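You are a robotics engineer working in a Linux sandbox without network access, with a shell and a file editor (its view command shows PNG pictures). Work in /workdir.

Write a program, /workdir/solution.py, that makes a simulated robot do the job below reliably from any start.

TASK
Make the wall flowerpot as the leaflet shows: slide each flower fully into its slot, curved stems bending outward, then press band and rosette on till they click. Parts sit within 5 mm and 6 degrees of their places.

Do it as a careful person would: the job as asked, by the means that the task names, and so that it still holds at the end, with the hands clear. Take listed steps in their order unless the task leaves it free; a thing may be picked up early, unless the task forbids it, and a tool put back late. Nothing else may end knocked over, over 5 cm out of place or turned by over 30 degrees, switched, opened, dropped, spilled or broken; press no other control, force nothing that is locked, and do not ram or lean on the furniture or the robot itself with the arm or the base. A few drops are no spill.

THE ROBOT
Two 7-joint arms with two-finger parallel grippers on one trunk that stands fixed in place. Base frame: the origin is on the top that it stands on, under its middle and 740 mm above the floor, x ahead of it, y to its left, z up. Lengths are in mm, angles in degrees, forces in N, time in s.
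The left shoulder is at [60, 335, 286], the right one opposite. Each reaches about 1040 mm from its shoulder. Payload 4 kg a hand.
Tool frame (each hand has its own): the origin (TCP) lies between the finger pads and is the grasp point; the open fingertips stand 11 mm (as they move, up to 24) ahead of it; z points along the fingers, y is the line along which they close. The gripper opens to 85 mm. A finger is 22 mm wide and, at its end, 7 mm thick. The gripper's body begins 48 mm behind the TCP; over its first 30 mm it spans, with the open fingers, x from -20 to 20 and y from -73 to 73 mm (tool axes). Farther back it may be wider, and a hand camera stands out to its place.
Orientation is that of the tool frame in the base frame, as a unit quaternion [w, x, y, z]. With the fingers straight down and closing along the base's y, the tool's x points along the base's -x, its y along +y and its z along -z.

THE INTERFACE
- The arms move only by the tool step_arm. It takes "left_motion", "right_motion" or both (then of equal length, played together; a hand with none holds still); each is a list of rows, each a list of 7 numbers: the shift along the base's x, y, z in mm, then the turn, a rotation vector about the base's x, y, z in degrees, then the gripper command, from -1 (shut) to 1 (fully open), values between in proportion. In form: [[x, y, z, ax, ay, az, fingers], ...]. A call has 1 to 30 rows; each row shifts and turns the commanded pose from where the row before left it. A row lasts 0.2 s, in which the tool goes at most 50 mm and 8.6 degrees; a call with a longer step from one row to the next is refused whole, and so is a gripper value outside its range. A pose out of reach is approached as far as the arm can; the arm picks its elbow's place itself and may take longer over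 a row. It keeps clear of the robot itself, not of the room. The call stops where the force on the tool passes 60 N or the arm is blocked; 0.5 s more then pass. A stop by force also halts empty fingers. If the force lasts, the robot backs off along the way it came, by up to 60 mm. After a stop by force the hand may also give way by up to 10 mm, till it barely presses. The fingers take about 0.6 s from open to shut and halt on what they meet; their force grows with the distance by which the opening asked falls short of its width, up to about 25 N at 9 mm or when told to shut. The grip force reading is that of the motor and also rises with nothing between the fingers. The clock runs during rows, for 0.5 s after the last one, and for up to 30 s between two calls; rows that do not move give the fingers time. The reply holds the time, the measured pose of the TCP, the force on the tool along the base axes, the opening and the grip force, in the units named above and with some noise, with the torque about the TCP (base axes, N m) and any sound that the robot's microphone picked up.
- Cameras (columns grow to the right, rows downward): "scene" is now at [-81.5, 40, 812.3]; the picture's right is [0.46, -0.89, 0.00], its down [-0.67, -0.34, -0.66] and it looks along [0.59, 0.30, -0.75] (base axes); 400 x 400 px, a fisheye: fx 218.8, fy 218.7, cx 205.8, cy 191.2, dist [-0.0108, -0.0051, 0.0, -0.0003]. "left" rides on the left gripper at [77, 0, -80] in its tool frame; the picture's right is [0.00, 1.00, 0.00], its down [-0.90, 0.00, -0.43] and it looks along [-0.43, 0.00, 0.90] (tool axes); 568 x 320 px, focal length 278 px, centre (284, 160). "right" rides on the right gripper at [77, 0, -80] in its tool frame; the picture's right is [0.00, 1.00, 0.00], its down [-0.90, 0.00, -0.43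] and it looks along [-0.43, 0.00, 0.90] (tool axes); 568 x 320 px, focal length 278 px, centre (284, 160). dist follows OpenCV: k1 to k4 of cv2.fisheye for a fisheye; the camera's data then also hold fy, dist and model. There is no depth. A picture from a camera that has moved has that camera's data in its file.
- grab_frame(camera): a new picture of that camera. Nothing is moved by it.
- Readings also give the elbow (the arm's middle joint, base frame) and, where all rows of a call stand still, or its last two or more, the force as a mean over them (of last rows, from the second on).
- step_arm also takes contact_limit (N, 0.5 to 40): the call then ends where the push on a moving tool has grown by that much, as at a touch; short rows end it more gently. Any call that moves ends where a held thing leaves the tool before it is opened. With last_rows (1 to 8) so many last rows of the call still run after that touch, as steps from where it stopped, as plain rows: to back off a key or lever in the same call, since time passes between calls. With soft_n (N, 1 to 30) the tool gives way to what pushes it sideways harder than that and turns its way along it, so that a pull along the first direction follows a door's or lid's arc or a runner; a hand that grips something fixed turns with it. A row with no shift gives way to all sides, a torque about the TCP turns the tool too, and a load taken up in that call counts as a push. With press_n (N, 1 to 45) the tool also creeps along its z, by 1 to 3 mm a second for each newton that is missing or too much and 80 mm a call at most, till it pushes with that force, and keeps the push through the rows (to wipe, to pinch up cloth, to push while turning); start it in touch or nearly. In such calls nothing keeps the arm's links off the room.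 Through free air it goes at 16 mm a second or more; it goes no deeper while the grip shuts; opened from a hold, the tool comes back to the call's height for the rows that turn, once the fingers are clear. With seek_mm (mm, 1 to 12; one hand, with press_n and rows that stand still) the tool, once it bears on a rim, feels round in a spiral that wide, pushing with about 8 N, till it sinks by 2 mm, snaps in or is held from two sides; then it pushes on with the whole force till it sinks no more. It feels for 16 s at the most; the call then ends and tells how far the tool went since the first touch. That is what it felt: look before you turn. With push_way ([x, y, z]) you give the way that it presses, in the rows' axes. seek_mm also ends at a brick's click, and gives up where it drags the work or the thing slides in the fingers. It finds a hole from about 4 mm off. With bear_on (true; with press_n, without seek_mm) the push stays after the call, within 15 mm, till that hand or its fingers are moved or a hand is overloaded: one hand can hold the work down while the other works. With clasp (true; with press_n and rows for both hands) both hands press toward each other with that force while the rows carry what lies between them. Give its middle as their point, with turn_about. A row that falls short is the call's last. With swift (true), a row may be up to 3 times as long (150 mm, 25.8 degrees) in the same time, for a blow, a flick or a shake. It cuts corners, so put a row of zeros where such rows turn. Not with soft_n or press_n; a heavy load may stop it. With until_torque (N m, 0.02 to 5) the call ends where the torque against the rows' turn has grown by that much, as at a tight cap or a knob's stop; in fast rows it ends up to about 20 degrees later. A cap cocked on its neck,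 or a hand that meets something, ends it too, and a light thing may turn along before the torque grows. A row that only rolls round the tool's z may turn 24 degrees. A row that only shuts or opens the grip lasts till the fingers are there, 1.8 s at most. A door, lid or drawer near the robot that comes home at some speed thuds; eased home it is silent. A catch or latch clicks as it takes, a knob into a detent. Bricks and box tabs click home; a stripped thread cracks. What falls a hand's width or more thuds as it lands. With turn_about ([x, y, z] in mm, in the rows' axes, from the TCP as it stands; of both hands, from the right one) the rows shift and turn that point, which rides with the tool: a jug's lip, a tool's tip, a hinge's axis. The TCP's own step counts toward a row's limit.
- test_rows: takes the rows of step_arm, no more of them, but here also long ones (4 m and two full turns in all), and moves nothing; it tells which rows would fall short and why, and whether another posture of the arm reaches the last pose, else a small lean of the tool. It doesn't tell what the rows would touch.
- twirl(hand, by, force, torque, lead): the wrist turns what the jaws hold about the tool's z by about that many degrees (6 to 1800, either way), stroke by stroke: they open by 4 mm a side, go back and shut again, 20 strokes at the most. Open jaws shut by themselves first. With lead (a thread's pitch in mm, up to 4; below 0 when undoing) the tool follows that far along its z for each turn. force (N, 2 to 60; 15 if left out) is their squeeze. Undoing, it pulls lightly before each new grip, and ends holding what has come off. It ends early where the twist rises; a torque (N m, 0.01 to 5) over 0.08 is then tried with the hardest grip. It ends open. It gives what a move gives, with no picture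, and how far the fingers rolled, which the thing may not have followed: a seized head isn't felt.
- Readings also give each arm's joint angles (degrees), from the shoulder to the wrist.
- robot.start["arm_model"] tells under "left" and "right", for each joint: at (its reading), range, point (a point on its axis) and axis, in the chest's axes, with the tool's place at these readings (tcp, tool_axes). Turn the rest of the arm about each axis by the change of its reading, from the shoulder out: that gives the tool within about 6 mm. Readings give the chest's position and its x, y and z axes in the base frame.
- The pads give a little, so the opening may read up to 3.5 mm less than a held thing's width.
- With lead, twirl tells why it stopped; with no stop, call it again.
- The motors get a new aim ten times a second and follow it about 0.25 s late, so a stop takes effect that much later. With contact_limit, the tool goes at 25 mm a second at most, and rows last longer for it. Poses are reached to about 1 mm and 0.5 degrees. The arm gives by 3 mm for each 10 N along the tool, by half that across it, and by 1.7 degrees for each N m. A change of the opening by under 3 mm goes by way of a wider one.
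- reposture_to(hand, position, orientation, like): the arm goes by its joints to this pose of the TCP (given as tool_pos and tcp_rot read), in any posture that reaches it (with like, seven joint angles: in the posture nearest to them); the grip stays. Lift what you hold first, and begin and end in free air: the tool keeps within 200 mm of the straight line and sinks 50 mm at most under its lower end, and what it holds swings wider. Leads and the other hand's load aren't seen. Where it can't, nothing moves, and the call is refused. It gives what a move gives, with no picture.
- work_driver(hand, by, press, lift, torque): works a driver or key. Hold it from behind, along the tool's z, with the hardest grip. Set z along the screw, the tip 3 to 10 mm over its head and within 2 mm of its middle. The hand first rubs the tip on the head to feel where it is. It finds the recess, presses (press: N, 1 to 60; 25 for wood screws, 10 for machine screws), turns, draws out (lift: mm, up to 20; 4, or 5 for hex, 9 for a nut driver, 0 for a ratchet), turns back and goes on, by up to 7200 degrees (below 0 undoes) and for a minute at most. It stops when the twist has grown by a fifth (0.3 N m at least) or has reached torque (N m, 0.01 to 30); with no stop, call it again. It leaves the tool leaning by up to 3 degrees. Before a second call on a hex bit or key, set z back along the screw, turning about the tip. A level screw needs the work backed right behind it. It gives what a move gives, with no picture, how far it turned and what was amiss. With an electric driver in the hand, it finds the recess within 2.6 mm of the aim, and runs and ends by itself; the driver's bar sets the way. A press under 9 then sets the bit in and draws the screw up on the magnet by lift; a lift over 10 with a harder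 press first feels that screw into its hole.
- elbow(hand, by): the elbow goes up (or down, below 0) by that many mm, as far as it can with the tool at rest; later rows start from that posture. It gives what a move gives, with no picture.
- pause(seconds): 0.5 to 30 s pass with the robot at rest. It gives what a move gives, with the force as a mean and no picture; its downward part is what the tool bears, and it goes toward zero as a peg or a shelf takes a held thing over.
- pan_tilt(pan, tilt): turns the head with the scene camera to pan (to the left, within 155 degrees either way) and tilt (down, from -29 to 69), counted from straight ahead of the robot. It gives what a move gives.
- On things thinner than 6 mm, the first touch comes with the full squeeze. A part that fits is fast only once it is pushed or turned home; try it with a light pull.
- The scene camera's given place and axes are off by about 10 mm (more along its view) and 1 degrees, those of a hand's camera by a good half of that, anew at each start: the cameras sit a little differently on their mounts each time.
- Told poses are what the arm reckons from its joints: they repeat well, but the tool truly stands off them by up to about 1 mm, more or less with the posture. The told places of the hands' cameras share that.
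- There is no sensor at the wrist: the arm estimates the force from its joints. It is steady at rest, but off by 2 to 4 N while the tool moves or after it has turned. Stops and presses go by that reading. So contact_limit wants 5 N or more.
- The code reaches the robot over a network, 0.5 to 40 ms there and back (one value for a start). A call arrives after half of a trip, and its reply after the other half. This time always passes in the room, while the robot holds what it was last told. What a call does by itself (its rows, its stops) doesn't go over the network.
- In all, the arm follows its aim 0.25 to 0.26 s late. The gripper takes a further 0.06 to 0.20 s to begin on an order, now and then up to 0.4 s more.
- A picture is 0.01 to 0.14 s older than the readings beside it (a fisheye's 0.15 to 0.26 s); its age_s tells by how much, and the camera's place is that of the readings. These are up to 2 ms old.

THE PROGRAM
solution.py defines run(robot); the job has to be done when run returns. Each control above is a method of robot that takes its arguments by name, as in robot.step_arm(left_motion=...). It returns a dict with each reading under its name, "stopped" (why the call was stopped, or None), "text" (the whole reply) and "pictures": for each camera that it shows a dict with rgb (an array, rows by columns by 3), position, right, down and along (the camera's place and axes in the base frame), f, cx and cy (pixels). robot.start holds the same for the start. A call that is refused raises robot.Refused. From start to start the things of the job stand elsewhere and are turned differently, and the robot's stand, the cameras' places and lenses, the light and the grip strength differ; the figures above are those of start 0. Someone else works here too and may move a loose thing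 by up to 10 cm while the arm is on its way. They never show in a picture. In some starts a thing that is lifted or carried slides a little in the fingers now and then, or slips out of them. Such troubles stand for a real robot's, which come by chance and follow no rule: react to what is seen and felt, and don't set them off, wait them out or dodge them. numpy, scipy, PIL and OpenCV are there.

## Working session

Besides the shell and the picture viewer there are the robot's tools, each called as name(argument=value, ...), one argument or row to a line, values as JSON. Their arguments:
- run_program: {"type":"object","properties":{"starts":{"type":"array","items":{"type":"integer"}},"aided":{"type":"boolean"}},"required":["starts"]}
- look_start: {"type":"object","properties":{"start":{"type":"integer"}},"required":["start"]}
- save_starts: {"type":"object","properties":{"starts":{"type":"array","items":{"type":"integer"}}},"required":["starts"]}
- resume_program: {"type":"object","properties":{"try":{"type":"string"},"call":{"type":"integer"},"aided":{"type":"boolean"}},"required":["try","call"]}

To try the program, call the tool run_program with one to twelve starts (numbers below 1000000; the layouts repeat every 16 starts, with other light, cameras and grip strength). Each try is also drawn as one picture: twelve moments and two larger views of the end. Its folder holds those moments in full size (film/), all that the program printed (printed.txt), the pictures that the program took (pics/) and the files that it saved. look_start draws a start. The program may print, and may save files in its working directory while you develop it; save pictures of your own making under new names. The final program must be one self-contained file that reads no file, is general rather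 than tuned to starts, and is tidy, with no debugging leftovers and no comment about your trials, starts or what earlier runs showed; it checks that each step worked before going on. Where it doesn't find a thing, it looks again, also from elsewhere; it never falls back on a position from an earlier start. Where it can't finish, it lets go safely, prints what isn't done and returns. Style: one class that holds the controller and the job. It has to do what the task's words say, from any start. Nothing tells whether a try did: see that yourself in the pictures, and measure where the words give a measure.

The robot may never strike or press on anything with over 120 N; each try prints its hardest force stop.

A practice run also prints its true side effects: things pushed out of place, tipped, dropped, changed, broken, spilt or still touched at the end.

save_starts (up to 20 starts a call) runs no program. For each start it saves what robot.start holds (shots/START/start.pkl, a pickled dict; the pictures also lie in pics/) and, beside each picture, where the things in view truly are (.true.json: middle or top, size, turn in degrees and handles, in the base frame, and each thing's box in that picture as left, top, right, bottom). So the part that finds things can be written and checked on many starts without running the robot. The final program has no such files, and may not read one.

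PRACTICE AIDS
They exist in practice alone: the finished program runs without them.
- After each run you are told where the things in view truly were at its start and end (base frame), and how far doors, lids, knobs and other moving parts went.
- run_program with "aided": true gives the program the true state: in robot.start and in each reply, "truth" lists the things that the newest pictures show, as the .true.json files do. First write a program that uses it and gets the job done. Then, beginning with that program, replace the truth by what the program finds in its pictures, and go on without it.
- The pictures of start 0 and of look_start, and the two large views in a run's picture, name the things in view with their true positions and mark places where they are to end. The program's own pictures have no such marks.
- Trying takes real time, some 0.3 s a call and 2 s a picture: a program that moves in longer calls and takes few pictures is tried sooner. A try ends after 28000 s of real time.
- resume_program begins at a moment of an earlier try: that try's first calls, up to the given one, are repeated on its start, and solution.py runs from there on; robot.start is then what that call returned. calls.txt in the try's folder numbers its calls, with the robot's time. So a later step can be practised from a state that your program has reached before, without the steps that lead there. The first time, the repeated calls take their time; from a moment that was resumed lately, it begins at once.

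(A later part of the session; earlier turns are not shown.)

run_program(
  starts=[0,1,2,3,4,5,6,7],
  aided=true,
)

```text
start 0: the program ran to its end; ended at 45 s after 12 calls; force stops 0; side effects: none; picture: runs/012_start0/film.png
truly, at the start (base frame, mm): slotted flowerpot middle [338.0, 402.0, 19.0], turned -101.0 degrees; tulip stem middle [255.0, 77.0, 11.0], turned 91.0 degrees; aster stem middle [219.0, 803.0, 11.0], turned 84.0 degrees; tulip stem middle [265.0, 688.0, 11.0], turned 93.0 degrees; aster stem middle [177.0, 194.0, 11.0], turned 78.0 degrees; scalloped rim band middle [190.0, -67.0, 6.0], turned 123.0 degrees; foam rosette middle [303.0, -6.0, 8.0], turned 7.0 degrees; folded white t-shirt middle [301.0, -325.0, 30.0], turned 91.0 degrees; folded blue t-shirt middle [306.0, -319.0, 10.0], turned 89.0 degrees
truly, at the end (base frame, mm): slotted flowerpot middle [338.0, 402.0, 19.0], turned -101.0 degrees; aster stem middle [163.0, 484.0, 11.0], turned 16.0 degrees; tulip stem middle [255.0, 77.0, 11.0], turned 91.0 degrees; aster stem middle [219.0, 803.0, 11.0], turned 84.0 degrees; tulip stem middle [265.0, 688.0, 11.0], turned 93.0 degrees; aster stem middle [177.0, 194.0, 11.0], turned 78.0 degrees; scalloped rim band middle [190.0, -67.0, 6.0], turned 123.0 degrees; foam rosette middle [303.0, -6.0, 8.0], turned 7.0 degrees; folded white t-shirt middle [301.0, -325.0, 30.0], turned 91.0 degrees; folded blue t-shirt middle [306.0, -319.0, 10.0], turned 89.0 degrees
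  RP like [-61.  32.  -8.  42.   0. 103.  54.] d 688 dt 11.2 err [ 0.3  0.5 -0.1] left t 11.2 p [370.3, 780.5, 419.9] q [0.001, 0.999, 0.003, 0.044] F [6.0, 1.6, -3.5] T [0.04, 0.55, 0.13] op 85.3 gf 0.1 J [-60.0, 33.6, -5.2, 39.6, -1.3, 104.2, 55.1] stop None []
  RP like [ 62.  43.   6.  22.   0. 112. -57.] d 722 dt 10.2 err [-0.2  0.2 -0.1] right t 21.4 p [369.8, 160.2, 419.9] q [-0.001, 0.999, 0.0, 0.043] F [-1.6, -1.5, 1.7] T [0.38, -0.05, 0.64] op 85.3 gf 0.0 J [61.8, 41.2, 8.0, 25.3, -1.2, 111.0, -56.4] stop None []
  RP like [114.   2.  91.  86.   0.  89. -23.] d 542 dt 3.8 err [ 0.5  0.  -0.3] right t 25.2 p [370.5, -200.0, 419.7] q [0.0, 0.999, -0.002, 0.044] F [-0.1, 0.6, 2.9] T [0.13, 0.1, 0.67] op 85.3 gf 0.1 J [116.0, -13.4, 74.6, 88.0, 16.4, 91.7, -40.5] stop None []
  RP like [-78.   3. -51.  84.   0.  90.  27.] d 550 dt 2.6 err [-0.2 -0.3  0.2] left t 27.8 p [369.8, 499.7, 420.2] q [0.0, 0.999, 0.001, 0.044] F [5.8, 3.8, -2.5] T [-0.45, 0.64, 0.07] op 85.3 gf 0.1 J [-73.8, 4.7, -46.6, 82.6, 1.1, 89.6, 27.3] stop None []
  RP like [-99.   2. -75.  85.   0.  89.  24.] d 545 dt 9.9 err [ 0.1  0.5 -0.6] right t 37.7 p [370.1, -479.5, 419.4] q [0.003, 0.999, 0.001, 0.042] F [0.2, -0.4, 1.7] T [0.14, 0.24, 0.61] op 85.3 gf 0.1 J [-92.3, 6.8, -72.2, 83.7, 5.1, 89.5, 20.7] stop None []
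  RP like [ 67.   4.  37.  83.   0.  90. -30.] d 557 dt 6.9 err [ 0.1 -0.5  0. ] left t 44.6 p [370.1, 149.5, 420.0] q [-0.001, 0.999, 0.0, 0.043] F [6.2, 1.2, -3.6] T [-0.03, 0.68, 0.13] op 85.3 gf 0.0 J [64.5, 2.5, 34.5, 83.8, 1.1, 89.8, -30.1] stop None []

start 1: the program ran to its end; ended at 43 s after 12 calls; force stops 0; side effects: none; picture: runs/012_start1/film.png
truly, at the start (base frame, mm): slotted flowerpot middle [204.0, 542.0, 19.0], turned -11.0 degrees; aster stem middle [223.0, 710.0, 11.0], turned 115.0 degrees; tulip stem middle [303.0, 250.0, 11.0], turned 86.0 degrees; aster stem middle [306.0, 999.0, 11.0], turned 85.0 degrees; tulip stem middle [253.0, 888.0, 11.0], turned 88.0 degrees; aster stem middle [250.0, 381.0, 11.0], turned 72.0 degrees; scalloped rim band middle [184.0, 115.0, 6.0], turned -52.0 degrees; foam rosette middle [411.0, 514.0, 8.0], turned -143.0 degrees; folded white t-shirt middle [301.0, -125.0, 30.0], turned 91.0 degrees; folded blue t-shirt middle [306.0, -119.0, 10.0], turned 89.0 degrees
truly, at the end (base frame, mm): slotted flowerpot middle [204.0, 542.0, 19.0], turned -11.0 degrees; aster stem middle [223.0, 710.0, 11.0], turned 115.0 degrees; tulip stem middle [303.0, 250.0, 11.0], turned 86.0 degrees; aster stem middle [306.0, 999.0, 11.0], turned 85.0 degrees; tulip stem middle [253.0, 888.0, 11.0], turned 88.0 degrees; aster stem middle [250.0, 381.0, 11.0], turned 72.0 degrees; scalloped rim band middle [184.0, 115.0, 6.0], turned -52.0 degrees; foam rosette middle [411.0, 514.0, 8.0], turned -143.0 degrees
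  RP like [-61.  32.  -8.  42.   0. 103.  54.] d 688 dt 10.3 err [ 0.3  0.2 -0.1] left t 10.3 p [370.3, 780.2, 419.9] q [0.002, 0.999, -0.001, 0.043] F [3.5, -0.8, 0.1] T [0.21, 0.23, -0.48] op 85.1 gf 0.1 J [-60.9, 34.0, -7.8, 39.1, 0.1, 104.5, 54.7] stop None []
  RP like [ 62.  43.   6.  22.   0. 112. -57.] d 722 dt 10.1 err [ 0.2 -0.1 -0.4] right t 20.4 p [370.2, 159.9, 419.6] q [-0.001, 0.999, 0.001, 0.045] F [2.1, -3.2, -4.1] T [1.19, 0.33, -0.61] op 85.1 gf 0.1 J [62.2, 40.9, 9.4, 25.8, -2.0, 110.6, -56.0] stop None []
  RP like [114.   2.  91.  86.   0.  89. -23.] d 542 dt 3.7 err [ 0.4 -0.2  0. ] right t 24.1 p [370.4, -200.2, 420.0] q [-0.002, 0.999, -0.002, 0.041] F [2.7, -3.0, -3.6] T [1.09, 0.5, -0.76] op 85.1 gf 0.0 J [116.2, -13.4, 75.3, 87.8, 15.9, 91.8, -40.0] stop None []
  RP like [-78.   3. -51.  84.   0.  90.  27.] d 550 dt 2.6 err [ 0.3 -0.4 -0.1] left t 26.7 p [370.3, 499.6, 419.9] q [-0.003, 0.999, 0.001, 0.044] F [5.0, -1.2, 2.0] T [0.11, 0.67, -0.3] op 85.1 gf 0.1 J [-74.8, 4.8, -48.0, 82.7, 1.5, 89.4, 26.9] stop None []
  RP like [-99.   2. -75.  85.   0.  89.  24.] d 545 dt 9.9 err [ 0.2 -0.1 -0.6] right t 36.6 p [370.2, -480.1, 419.4] q [-0.002, 0.999, 0.002, 0.043] F [2.9, -2.6, -4.9] T [1.03, 0.62, -0.75] op 85.1 gf 0.0 J [-91.9, 7.1, -71.6, 83.5, 4.7, 89.7, 21.1] stop None []
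  RP like [ 67.   4.  37.  83.   0.  90. -30.] d 557 dt 6.8 err [-0.2 -0.2 -0.4] left t 43.4 p [369.8, 149.8, 419.6] q [-0.004, 0.999, 0.0, 0.044] F [4.3, -0.4, 2.0] T [0.1, 0.64, -0.32] op 85.1 gf 0.0 J [56.8, 2.7, 26.0, 83.5, 1.7, 90.0, -30.8] stop None []

start 2: the program ran to its end; ended at 40 s after 12 calls; force stops 0; side effects: none; picture: runs/012_start2/film.png
truly, at the start (base frame, mm): slotted flowerpot middle [347.0, 164.0, 19.0], turned 81.0 degrees; aster stem middle [322.0, 332.0, 11.0], turned 85.0 degrees; tulip stem middle [301.0, -102.0, 11.0], turned 89.0 degrees; aster stem middle [201.0, 546.0, 11.0], turned 99.0 degrees; tulip stem middle [278.0, 445.0, 11.0], turned 85.0 degrees; aster stem middle [246.0, -9.0, 11.0], turned 98.0 degrees; scalloped rim band middle [287.0, -286.0, 6.0], turned 72.0 degrees; foam rosette middle [195.0, 150.0, 8.0], turned -37.0 degrees
truly, at the end (base frame, mm): slotted flowerpot middle [347.0, 164.0, 19.0], turned 81.0 degrees; aster stem middle [322.0, 332.0, 11.0], turned 85.0 degrees; tulip stem middle [301.0, -102.0, 11.0], turned 89.0 degrees; aster stem middle [201.0, 546.0, 11.0], turned 99.0 degrees; tulip stem middle [278.0, 445.0, 11.0], turned 85.0 degrees; aster stem middle [246.0, -9.0, 11.0], turned 98.0 degrees; scalloped rim band middle [287.0, -286.0, 6.0], turned 72.0 degrees; foam rosette middle [195.0, 150.0, 8.0], turned -37.0 degrees; folded white t-shirt middle [301.0, -525.0, 30.0], turned 91.0 degrees; folded blue t-shirt middle [306.0, -519.0, 10.0], turned 89.0 degrees
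  RP like [-61.  32.  -8.  42.   0. 103.  54.] d 688 dt 6.3 err [ 0.1 -0.2 -0.4] left t 6.3 p [370.1, 779.8, 419.6] q [-0.001, 0.999, -0.001, 0.044] F [-0.8, -2.4, 3.2] T [0.92, -0.01, -0.31] op 85.2 gf 0.1 J [-59.8, 33.2, -4.9, 40.5, -1.6, 103.5, 55.5] stop None []
  RP like [ 62.  43.   6.  22.   0. 112. -57.] d 722 dt 10.5 err [ 0.3 -0.1 -0.1] right t 16.8 p [370.3, 159.9, 419.9] q [0.001, 0.999, 0.002, 0.044] F [0.6, -0.2, -1.5] T [-0.62, -0.12, 0.34] op 85.2 gf 0.1 J [61.8, 41.3, 7.8, 25.0, -0.9, 111.2, -56.2] stop None []
  RP like [114.   2.  91.  86.   0.  89. -23.] d 542 dt 3.7 err [ 0.   0.6 -0.5] right t 20.5 p [370.0, -199.4, 419.5] q [0.0, 0.999, -0.001, 0.044] F [0.3, -0.8, 1.0] T [-0.39, -0.17, 0.28] op 85.2 gf 0.1 J [115.9, -13.3, 74.6, 88.0, 16.2, 91.6, -40.4] stop None []
  RP like [-78.   3. -51.  84.   0.  90.  27.] d 550 dt 2.7 err [-0.4 -0.1 -0.4] left t 23.2 p [369.6, 499.9, 419.6] q [0.001, 0.999, 0.001, 0.046] F [1.6, -3.4, 4.4] T [1.07, 0.48, -0.14] op 85.2 gf 0.0 J [-72.6, 4.3, -44.8, 83.0, 0.5, 89.3, 28.0] stop None []
  RP like [-99.   2. -75.  85.   0.  89.  24.] d 545 dt 9.9 err [-0.2  0.1  0. ] right t 33.1 p [369.8, -479.9, 420.0] q [-0.002, 0.999, 0.001, 0.043] F [-0.5, -0.4, -0.2] T [-0.57, -0.1, 0.26] op 85.2 gf 0.1 J [-92.2, 7.0, -71.8, 83.5, 4.7, 89.8, 21.0] stop None []
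  RP like [ 67.   4.  37.  83.   0.  90. -30.] d 557 dt 6.8 err [0.4 0.4 0.2] left t 39.9 p [370.4, 150.4, 420.2] q [0.001, 0.999, -0.002, 0.042] F [-0.6, -0.7, 2.1] T [0.72, 0.28, -0.22] op 85.2 gf 0.0 J [62.4, 2.6, 32.6, 83.7, 0.9, 89.9, -29.7] stop None []

start 3: the program ran to its end; ended at 44 s after 12 calls; force stops 0; side effects: none; picture: runs/012_start3/film.png
truly, at the start (base frame, mm): slotted flowerpot middle [285.0, 534.0, 19.0], turned 161.0 degrees; aster stem middle [279.0, 686.0, 11.0], turned -86.0 degrees; tulip stem middle [247.0, 195.0, 11.0], turned 102.0 degrees; aster stem middle [222.0, 972.0, 11.0], turned 86.0 degrees; tulip stem middle [200.0, 848.0, 11.0], turned 74.0 degrees; aster stem middle [264.0, 316.0, 11.0], turned 92.0 degrees; scalloped rim band middle [230.0, 37.0, 6.0], turned -124.0 degrees; foam rosette middle [66.0, 608.0, 8.0], turned -113.0 degrees; folded white t-shirt middle [251.0, -175.0, 30.0], turned 91.0 degrees; folded blue t-shirt middle [256.0, -169.0, 10.0], turned 89.0 degrees
truly, at the end (base frame, mm): slotted flowerpot middle [285.0, 534.0, 19.0], turned 161.0 degrees; aster stem middle [279.0, 686.0, 11.0], turned -86.0 degrees; tulip stem middle [247.0, 195.0, 11.0], turned 102.0 degrees; aster stem middle [222.0, 972.0, 11.0], turned 86.0 degrees; tulip stem middle [200.0, 848.0, 11.0], turned 74.0 degrees; aster stem middle [264.0, 316.0, 11.0], turned 92.0 degrees; scalloped rim band middle [230.0, 37.0, 6.0], turned -124.0 degrees; foam rosette middle [66.0, 608.0, 8.0], turned -113.0 degrees
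  RP like [-61.  32.  -8.  42.   0. 103.  54.] d 688 dt 10.4 err [-0.2 -0.1 -0.2] left t 10.4 p [369.8, 779.9, 419.8] q [0.002, 0.999, 0.002, 0.043] F [-2.7, -1.0, 1.5] T [0.24, -0.53, 0.33] op 85.2 gf 0.1 J [-61.4, 33.9, -9.1, 39.4, 1.0, 104.3, 54.0] stop None []
  RP like [ 62.  43.   6.  22.   0. 112. -57.] d 722 dt 10.2 err [ 0.2 -0.1 -0.3] right t 20.6 p [370.2, 159.9, 419.7] q [-0.001, 0.999, 0.001, 0.043] F [3.2, 3.2, 0.9] T [-0.53, 0.98, 0.34] op 85.2 gf 0.1 J [61.9, 41.2, 8.9, 25.3, -2.0, 111.0, -56.0] stop None []
  RP like [114.   2.  91.  86.   0.  89. -23.] d 542 dt 3.7 err [ 0.2 -0.2 -0.6] right t 24.3 p [370.2, -200.2, 419.4] q [-0.002, 0.999, -0.002, 0.042] F [0.4, 3.9, 2.1] T [-0.47, 0.54, 0.34] op 85.2 gf 0.0 J [116.2, -13.4, 75.2, 87.9, 16.0, 91.7, -40.1] stop None []
  RP like [-78.   3. -51.  84.   0.  90.  27.] d 550 dt 2.6 err [-0.1  0.1 -0.3] left t 26.9 p [369.9, 500.1, 419.7] q [-0.001, 0.999, 0.0, 0.042] F [-2.2, -1.5, -0.2] T [0.37, -0.39, 0.39] op 85.2 gf 0.1 J [-74.4, 5.0, -47.8, 82.6, 1.7, 89.7, 26.9] stop None []
  RP like [-99.   2. -75.  85.   0.  89.  24.] d 545 dt 9.9 err [-0.2  0.3  0.1] right t 36.8 p [369.8, -479.7, 420.1] q [-0.001, 0.999, 0.0, 0.044] F [3.2, 2.8, 2.1] T [-0.27, 1.01, 0.22] op 85.2 gf 0.0 J [-92.4, 6.3, -71.1, 83.8, 4.0, 89.4, 21.8] stop None []
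  RP like [ 67.   4.  37.  83.   0.  90. -30.] d 557 dt 6.9 err [ 0.3 -0.2 -0.1] left t 43.7 p [370.3, 149.8, 419.9] q [-0.001, 0.999, -0.003, 0.042] F [-2.0, -2.5, 0.4] T [0.7, -0.26, 0.18] op 85.2 gf 0.0 J [61.0, 2.7, 30.9, 83.5, 1.1, 90.0, -29.8] stop None []

start 4: the program ran to its end; ended at 39 s after 12 calls; force stops 0; side effects: none; picture: runs/012_start4/film.png
truly, at the start (base frame, mm): slotted flowerpot middle [231.0, 140.0, 19.0], turned -92.0 degrees; aster stem middle [442.0, 340.0, 11.0], turned 167.0 degrees; tulip stem middle [230.0, -152.0, 11.0], turned 90.0 degrees; aster stem middle [221.0, 605.0, 11.0], turned 91.0 degrees; tulip stem middle [223.0, 449.0, 11.0], turned 66.0 degrees; aster stem middle [301.0, -71.0, 11.0], turned 90.0 degrees; scalloped rim band middle [350.0, -220.0, 6.0], turned -178.0 degrees; foam rosette middle [393.0, 142.0, 8.0], turned 34.0 degrees
truly, at the end (base frame, mm): slotted flowerpot middle [231.0, 140.0, 19.0], turned -92.0 degrees; aster stem middle [442.0, 340.0, 11.0], turned 167.0 degrees; tulip stem middle [230.0, -152.0, 11.0], turned 90.0 degrees; aster stem middle [221.0, 605.0, 11.0], turned 91.0 degrees; tulip stem middle [223.0, 449.0, 11.0], turned 66.0 degrees; aster stem middle [301.0, -71.0, 11.0], turned 90.0 degrees; scalloped rim band middle [350.0, -220.0, 6.0], turned -178.0 degrees; foam rosette middle [393.0, 142.0, 8.0], turned 34.0 degrees; folded white t-shirt middle [301.0, -525.0, 30.0], turned 91.0 degrees; folded blue t-shirt middle [307.0, -519.0, 10.0], turned 89.0 degrees
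  RP like [-61.  32.  -8.  42.   0. 103.  54.] d 688 dt 4.8 err [-0.2 -0.1  0.1] left t 4.8 p [369.8, 779.9, 420.1] q [-0.002, 0.999, 0.0, 0.045] F [0.9, 3.7, -0.2] T [-0.11, -0.46, -0.31] op 85.3 gf 0.0 J [-60.6, 33.2, -6.8, 40.4, -0.3, 103.5, 54.9] stop None []
  RP like [ 62.  43.   6.  22.   0. 112. -57.] d 722 dt 10.4 err [-0.1  0.2 -0.4] right t 15.2 p [369.9, 160.2, 419.6] q [0.0, 0.999, 0.001, 0.044] F [-1.4, -0.3, 1.9] T [-0.38, -0.3, 0.21] op 85.3 gf 0.0 J [61.4, 41.2, 6.2, 25.1, 0.1, 111.1, -56.6] stop None []
  RP like [114.   2.  91.  86.   0.  89. -23.] d 542 dt 3.8 err [ 0.   0.6 -0.1] right t 19.0 p [370.0, -199.4, 419.9] q [-0.002, 0.999, 0.001, 0.044] F [-1.8, 1.0, 1.0] T [-0.59, -0.36, 0.4] op 85.3 gf 0.1 J [115.7, -13.4, 74.4, 88.0, 16.2, 91.5, -40.2] stop None []
  RP like [-78.   3. -51.  84.   0.  90.  27.] d 550 dt 2.7 err [-0.1 -0.2  0.3] left t 21.7 p [369.9, 499.8, 420.3] q [-0.001, 0.999, 0.002, 0.044] F [1.0, 3.1, 0.3] T [-0.06, -0.44, -0.31] op 85.3 gf 0.0 J [-74.4, 4.9, -47.5, 82.5, 1.4, 89.7, 27.0] stop None []
  RP like [-99.   2. -75.  85.   0.  89.  24.] d 545 dt 9.9 err [-0.4 -0.3 -0.1] right t 31.6 p [369.6, -480.3, 419.9] q [0.001, 0.999, 0.001, 0.045] F [-3.0, 0.8, 0.9] T [-0.53, -0.45, 0.31] op 85.3 gf 0.1 J [-93.3, 6.4, -72.2, 83.9, 4.2, 89.3, 21.8] stop None []
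  RP like [ 67.   4.  37.  83.   0.  90. -30.] d 557 dt 6.9 err [-0.4 -0.3 -0.1] left t 38.5 p [369.6, 149.7, 419.9] q [-0.001, 0.999, 0.0, 0.042] F [0.8, 3.8, 0.5] T [-0.28, -0.53, -0.31] op 85.3 gf 0.0 J [57.9, 2.7, 27.5, 83.5, 1.3, 90.1, -30.5] stop None []

start 5: the program ran to its end; ended at 44 s after 12 calls; force stops 0; side effects: none; picture: runs/012_start5/film.png
truly, at the start (base frame, mm): slotted flowerpot middle [267.0, 480.0, 19.0], turned -176.0 degrees; aster stem middle [177.0, 629.0, 11.0], turned 77.0 degrees; tulip stem middle [162.0, 111.0, 11.0], turned 93.0 degrees; aster stem middle [155.0, 872.0, 11.0], turned 88.0 degrees; tulip stem middle [239.0, 751.0, 11.0], turned 101.0 degrees; aster stem middle [137.0, 223.0, 11.0], turned 88.0 degrees; scalloped rim band middle [159.0, -45.0, 6.0], turned 146.0 degrees; foam rosette middle [307.0, 353.0, 8.0], turned -146.0 degrees; folded white t-shirt middle [251.0, -275.0, 30.0], turned 91.0 degrees; folded blue t-shirt middle [256.0, -269.0, 10.0], turned 89.0 degrees
truly, at the end (base frame, mm): slotted flowerpot middle [267.0, 480.0, 19.0], turned -176.0 degrees; aster stem middle [177.0, 629.0, 11.0], turned 77.0 degrees; tulip stem middle [162.0, 111.0, 11.0], turned 93.0 degrees; aster stem middle [155.0, 872.0, 11.0], turned 88.0 degrees; tulip stem middle [239.0, 751.0, 11.0], turned 101.0 degrees; aster stem middle [137.0, 223.0, 11.0], turned 88.0 degrees; scalloped rim band middle [159.0, -45.0, 6.0], turned 146.0 degrees; foam rosette middle [307.0, 353.0, 8.0], turned -146.0 degrees
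  RP like [-61.  32.  -8.  42.   0. 103.  54.] d 688 dt 10.3 err [0.3 0.  0. ] left t 10.3 p [370.3, 780.0, 420.0] q [0.0, 0.999, 0.0, 0.043] F [1.9, 2.3, -2.4] T [-0.17, 0.15, 0.04] op 85.1 gf 0.0 J [-60.5, 33.6, -7.0, 39.7, -0.2, 104.0, 54.7] stop None []
  RP like [ 62.  43.   6.  22.   0. 112. -57.] d 722 dt 10.1 err [-0.2  0.   0.2] right t 20.4 p [369.8, 160.0, 420.2] q [-0.001, 0.999, 0.001, 0.043] F [1.5, -0.3, -1.2] T [0.11, 0.31, 0.06] op 85.1 gf 0.0 J [61.2, 41.3, 6.0, 24.9, 0.1, 111.3, -56.7] stop None []
  RP like [114.   2.  91.  86.   0.  89. -23.] d 542 dt 3.7 err [ 0.3 -0.1 -0.4] right t 24.1 p [370.3, -200.1, 419.6] q [-0.001, 0.999, 0.0, 0.045] F [1.8, 0.9, 1.2] T [0.04, 0.35, 0.13] op 85.1 gf 0.0 J [115.5, -13.4, 74.3, 88.1, 16.2, 91.4, -40.1] stop None []
  RP like [-78.   3. -51.  84.   0.  90.  27.] d 550 dt 2.6 err [-0.1  0.   0.3] left t 26.7 p [369.9, 500.0, 420.3] q [0.0, 0.999, -0.002, 0.046] F [2.8, 1.3, -3.9] T [0.1, 0.22, 0.0] op 85.1 gf 0.1 J [-74.8, 4.7, -47.5, 82.7, 1.0, 89.5, 27.7] stop None []
  RP like [-99.   2. -75.  85.   0.  89.  24.] d 545 dt 9.9 err [ 0.  -0.4  0. ] right t 36.6 p [370.0, -480.4, 420.0] q [0.0, 0.999, 0.0, 0.043] F [-0.3, -0.6, -1.6] T [0.24, 0.05, 0.09] op 85.1 gf 0.1 J [-92.2, 7.0, -71.9, 83.5, 4.9, 89.7, 20.9] stop None []
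  RP like [ 67.   4.  37.  83.   0.  90. -30.] d 557 dt 6.9 err [ 0.1 -0.1  0.2] left t 43.5 p [370.1, 149.9, 420.2] q [-0.003, 0.999, -0.002, 0.042] F [1.7, 2.1, -3.7] T [-0.22, 0.15, -0.01] op 85.1 gf 0.1 J [62.2, 2.7, 32.1, 83.5, 1.2, 90.1, -29.9] stop None []

start 6: the program ran to its end; ended at 42 s after 12 calls; force stops 0; side effects: none; picture: runs/012_start6/film.png
truly, at the start (base frame, mm): slotted flowerpot middle [281.0, 504.0, 19.0], turned -4.0 degrees; aster stem middle [273.0, 637.0, 11.0], turned 98.0 degrees; tulip stem middle [158.0, 238.0, 11.0], turned -90.0 degrees; aster stem middle [151.0, 947.0, 11.0], turned 82.0 degrees; tulip stem middle [253.0, 834.0, 11.0], turned 96.0 degrees; aster stem middle [262.0, 342.0, 11.0], turned 85.0 degrees; scalloped rim band middle [240.0, 52.0, 6.0], turned -166.0 degrees; foam rosette middle [98.0, 553.0, 8.0], turned 134.0 degrees; leaflet middle [-67.0, 628.0, 133.0], turned 94.0 degrees; folded white t-shirt middle [251.0, -175.0, 30.0], turned 91.0 degrees; folded blue t-shirt middle [256.0, -169.0, 10.0], turned 89.0 degrees
truly, at the end (base frame, mm): slotted flowerpot middle [281.0, 504.0, 19.0], turned -4.0 degrees; aster stem middle [273.0, 637.0, 11.0], turned 98.0 degrees; tulip stem middle [158.0, 238.0, 11.0], turned -90.0 degrees; aster stem middle [151.0, 947.0, 11.0], turned 82.0 degrees; tulip stem middle [253.0, 834.0, 11.0], turned 96.0 degrees; aster stem middle [262.0, 342.0, 11.0], turned 85.0 degrees; scalloped rim band middle [240.0, 52.0, 6.0], turned -166.0 degrees; foam rosette middle [98.0, 553.0, 8.0], turned 134.0 degrees
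  RP like [-61.  32.  -8.  42.   0. 103.  54.] d 688 dt 8.6 err [0.  0.1 0.7] left t 8.6 p [370.0, 780.1, 420.7] q [-0.001, 0.999, 0.0, 0.045] F [2.9, 2.5, 0.4] T [-0.69, 0.31, 0.7] op 85.1 gf 0.1 J [-61.4, 33.6, -9.2, 39.7, 1.1, 104.0, 54.2] stop None []
  RP like [ 62.  43.   6.  22.   0. 112. -57.] d 722 dt 10.2 err [ 0.  -0.4 -0.3] right t 18.8 p [370.0, 159.6, 419.7] q [0.001, 0.999, -0.001, 0.044] F [-2.5, -0.1, -1.7] T [-0.34, -0.9, 0.35] op 85.1 gf 0.1 J [61.6, 41.1, 7.1, 25.3, -0.4, 111.0, -56.6] stop None []
  RP like [114.   2.  91.  86.   0.  89. -23.] d 542 dt 3.8 err [-0.1 -0.1  0. ] right t 22.6 p [369.9, -200.1, 420.0] q [-0.001, 0.999, -0.001, 0.043] F [-4.0, 0.0, -1.4] T [-0.29, -1.12, 0.43] op 85.1 gf 0.1 J [115.9, -13.4, 74.8, 87.9, 16.0, 91.6, -40.1] stop None []
  RP like [-78.   3. -51.  84.   0.  90.  27.] d 550 dt 2.6 err [-0.2 -0.3 -0.5] left t 25.2 p [369.8, 499.7, 419.5] q [0.0, 0.999, -0.002, 0.045] F [2.8, 3.2, 1.8] T [-0.64, 0.3, 0.63] op 85.1 gf 0.2 J [-75.1, 4.7, -47.9, 82.8, 1.1, 89.4, 27.6] stop None []
  RP like [-99.   2. -75.  85.   0.  89.  24.] d 545 dt 10.0 err [ 0.3 -0.2  0.4] right t 35.2 p [370.3, -480.2, 420.4] q [-0.001, 0.999, 0.0, 0.044] F [-3.1, 0.2, -3.2] T [-0.33, -0.97, 0.2] op 85.1 gf 0.0 J [-93.0, 6.8, -72.3, 83.6, 4.6, 89.6, 21.1] stop None []
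  RP like [ 67.   4.  37.  83.   0.  90. -30.] d 557 dt 6.8 err [0.3 0.1 0. ] left t 42.0 p [370.3, 150.1, 420.0] q [-0.001, 0.999, -0.002, 0.044] F [2.7, 3.0, 1.8] T [-0.5, 0.24, 0.69] op 85.1 gf 0.1 J [64.1, 2.5, 34.0, 83.8, 1.2, 89.8, -30.0] stop None []

start 7: the program ran to its end; ended at 44 s after 12 calls; force stops 0; side effects: none; picture: runs/012_start7/film.png
truly, at the start (base frame, mm): slotted flowerpot middle [366.0, 558.0, 19.0], turned 94.0 degrees; aster stem middle [288.0, 777.0, 11.0], turned 92.0 degrees; tulip stem middle [260.0, 294.0, 11.0], turned 86.0 degrees; aster stem middle [263.0, 987.0, 11.0], turned 96.0 degrees; tulip stem middle [245.0, 876.0, 11.0], turned 91.0 degrees; aster stem middle [278.0, 387.0, 11.0], turned 95.0 degrees; scalloped rim band middle [226.0, 113.0, 6.0], turned 114.0 degrees; foam rosette middle [221.0, 611.0, 8.0], turned -129.0 degrees; folded white t-shirt middle [301.0, -125.0, 30.0], turned 91.0 degrees; folded blue t-shirt middle [306.0, -119.0, 10.0], turned 89.0 degrees
truly, at the end (base frame, mm): slotted flowerpot middle [366.0, 558.0, 19.0], turned 94.0 degrees; aster stem middle [288.0, 777.0, 11.0], turned 92.0 degrees; tulip stem middle [260.0, 294.0, 11.0], turned 86.0 degrees; aster stem middle [263.0, 987.0, 11.0], turned 96.0 degrees; tulip stem middle [245.0, 876.0, 11.0], turned 91.0 degrees; aster stem middle [278.0, 387.0, 11.0], turned 95.0 degrees; scalloped rim band middle [226.0, 113.0, 6.0], turned 114.0 degrees; foam rosette middle [221.0, 611.0, 8.0], turned -129.0 degrees
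  RP like [-61.  32.  -8.  42.   0. 103.  54.] d 688 dt 10.5 err [-0.2  0.2  0.6] left t 10.5 p [369.8, 780.2, 420.6] q [0.001, 0.999, -0.001, 0.045] F [-7.7, -3.0, 1.9] T [0.36, -0.91, 0.21] op 85.3 gf 0.1 J [-61.4, 33.6, -8.7, 39.7, 0.5, 104.1, 54.5] stop None []
  RP like [ 62.  43.   6.  22.   0. 112. -57.] d 722 dt 10.1 err [ 0.   0.  -0.4] right t 20.6 p [370.0, 160.0, 419.6] q [0.001, 0.999, -0.001, 0.042] F [-3.5, -8.8, 2.3] T [1.14, -0.48, 0.2] op 85.3 gf 0.0 J [61.7, 41.6, 8.1, 24.5, -1.5, 111.6, -56.3] stop None []
  RP like [114.   2.  91.  86.   0.  89. -23.] d 542 dt 3.8 err [-0.1 -0.1 -0.1] right t 24.4 p [369.9, -200.1, 419.9] q [0.0, 0.999, 0.001, 0.045] F [-2.9, -9.0, 2.3] T [1.26, -0.39, 0.25] op 85.3 gf 0.2 J [115.4, -13.4, 74.0, 88.1, 16.3, 91.6, -40.3] stop None []
  RP like [-78.   3. -51.  84.   0.  90.  27.] d 550 dt 2.7 err [ 0.1  0.  -0.5] left t 27.1 p [370.1, 500.0, 419.5] q [0.001, 0.999, 0.001, 0.045] F [-7.4, -0.8, 1.6] T [-0.08, -0.92, 0.2] op 85.3 gf 0.0 J [-73.9, 4.8, -46.7, 82.6, 1.1, 89.6, 27.3] stop None []
  RP like [-99.   2. -75.  85.   0.  89.  24.] d 545 dt 9.9 err [-0.4  0.3  0.2] right t 37.0 p [369.6, -479.7, 420.2] q [0.002, 0.999, -0.002, 0.045] F [-3.2, -8.6, 1.8] T [1.28, -0.39, 0.23] op 85.3 gf 0.1 J [-93.2, 6.4, -72.3, 83.8, 4.5, 89.4, 21.1] stop None []
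  RP like [ 67.   4.  37.  83.   0.  90. -30.] d 557 dt 6.9 err [-0.1  0.1 -0.1] left t 43.9 p [369.9, 150.1, 419.9] q [-0.001, 0.999, 0.0, 0.043] F [-8.4, -2.2, 0.9] T [0.27, -0.93, 0.08] op 85.3 gf 0.0 J [59.3, 2.6, 29.0, 83.6, 1.3, 89.9, -30.4] stop None []
```

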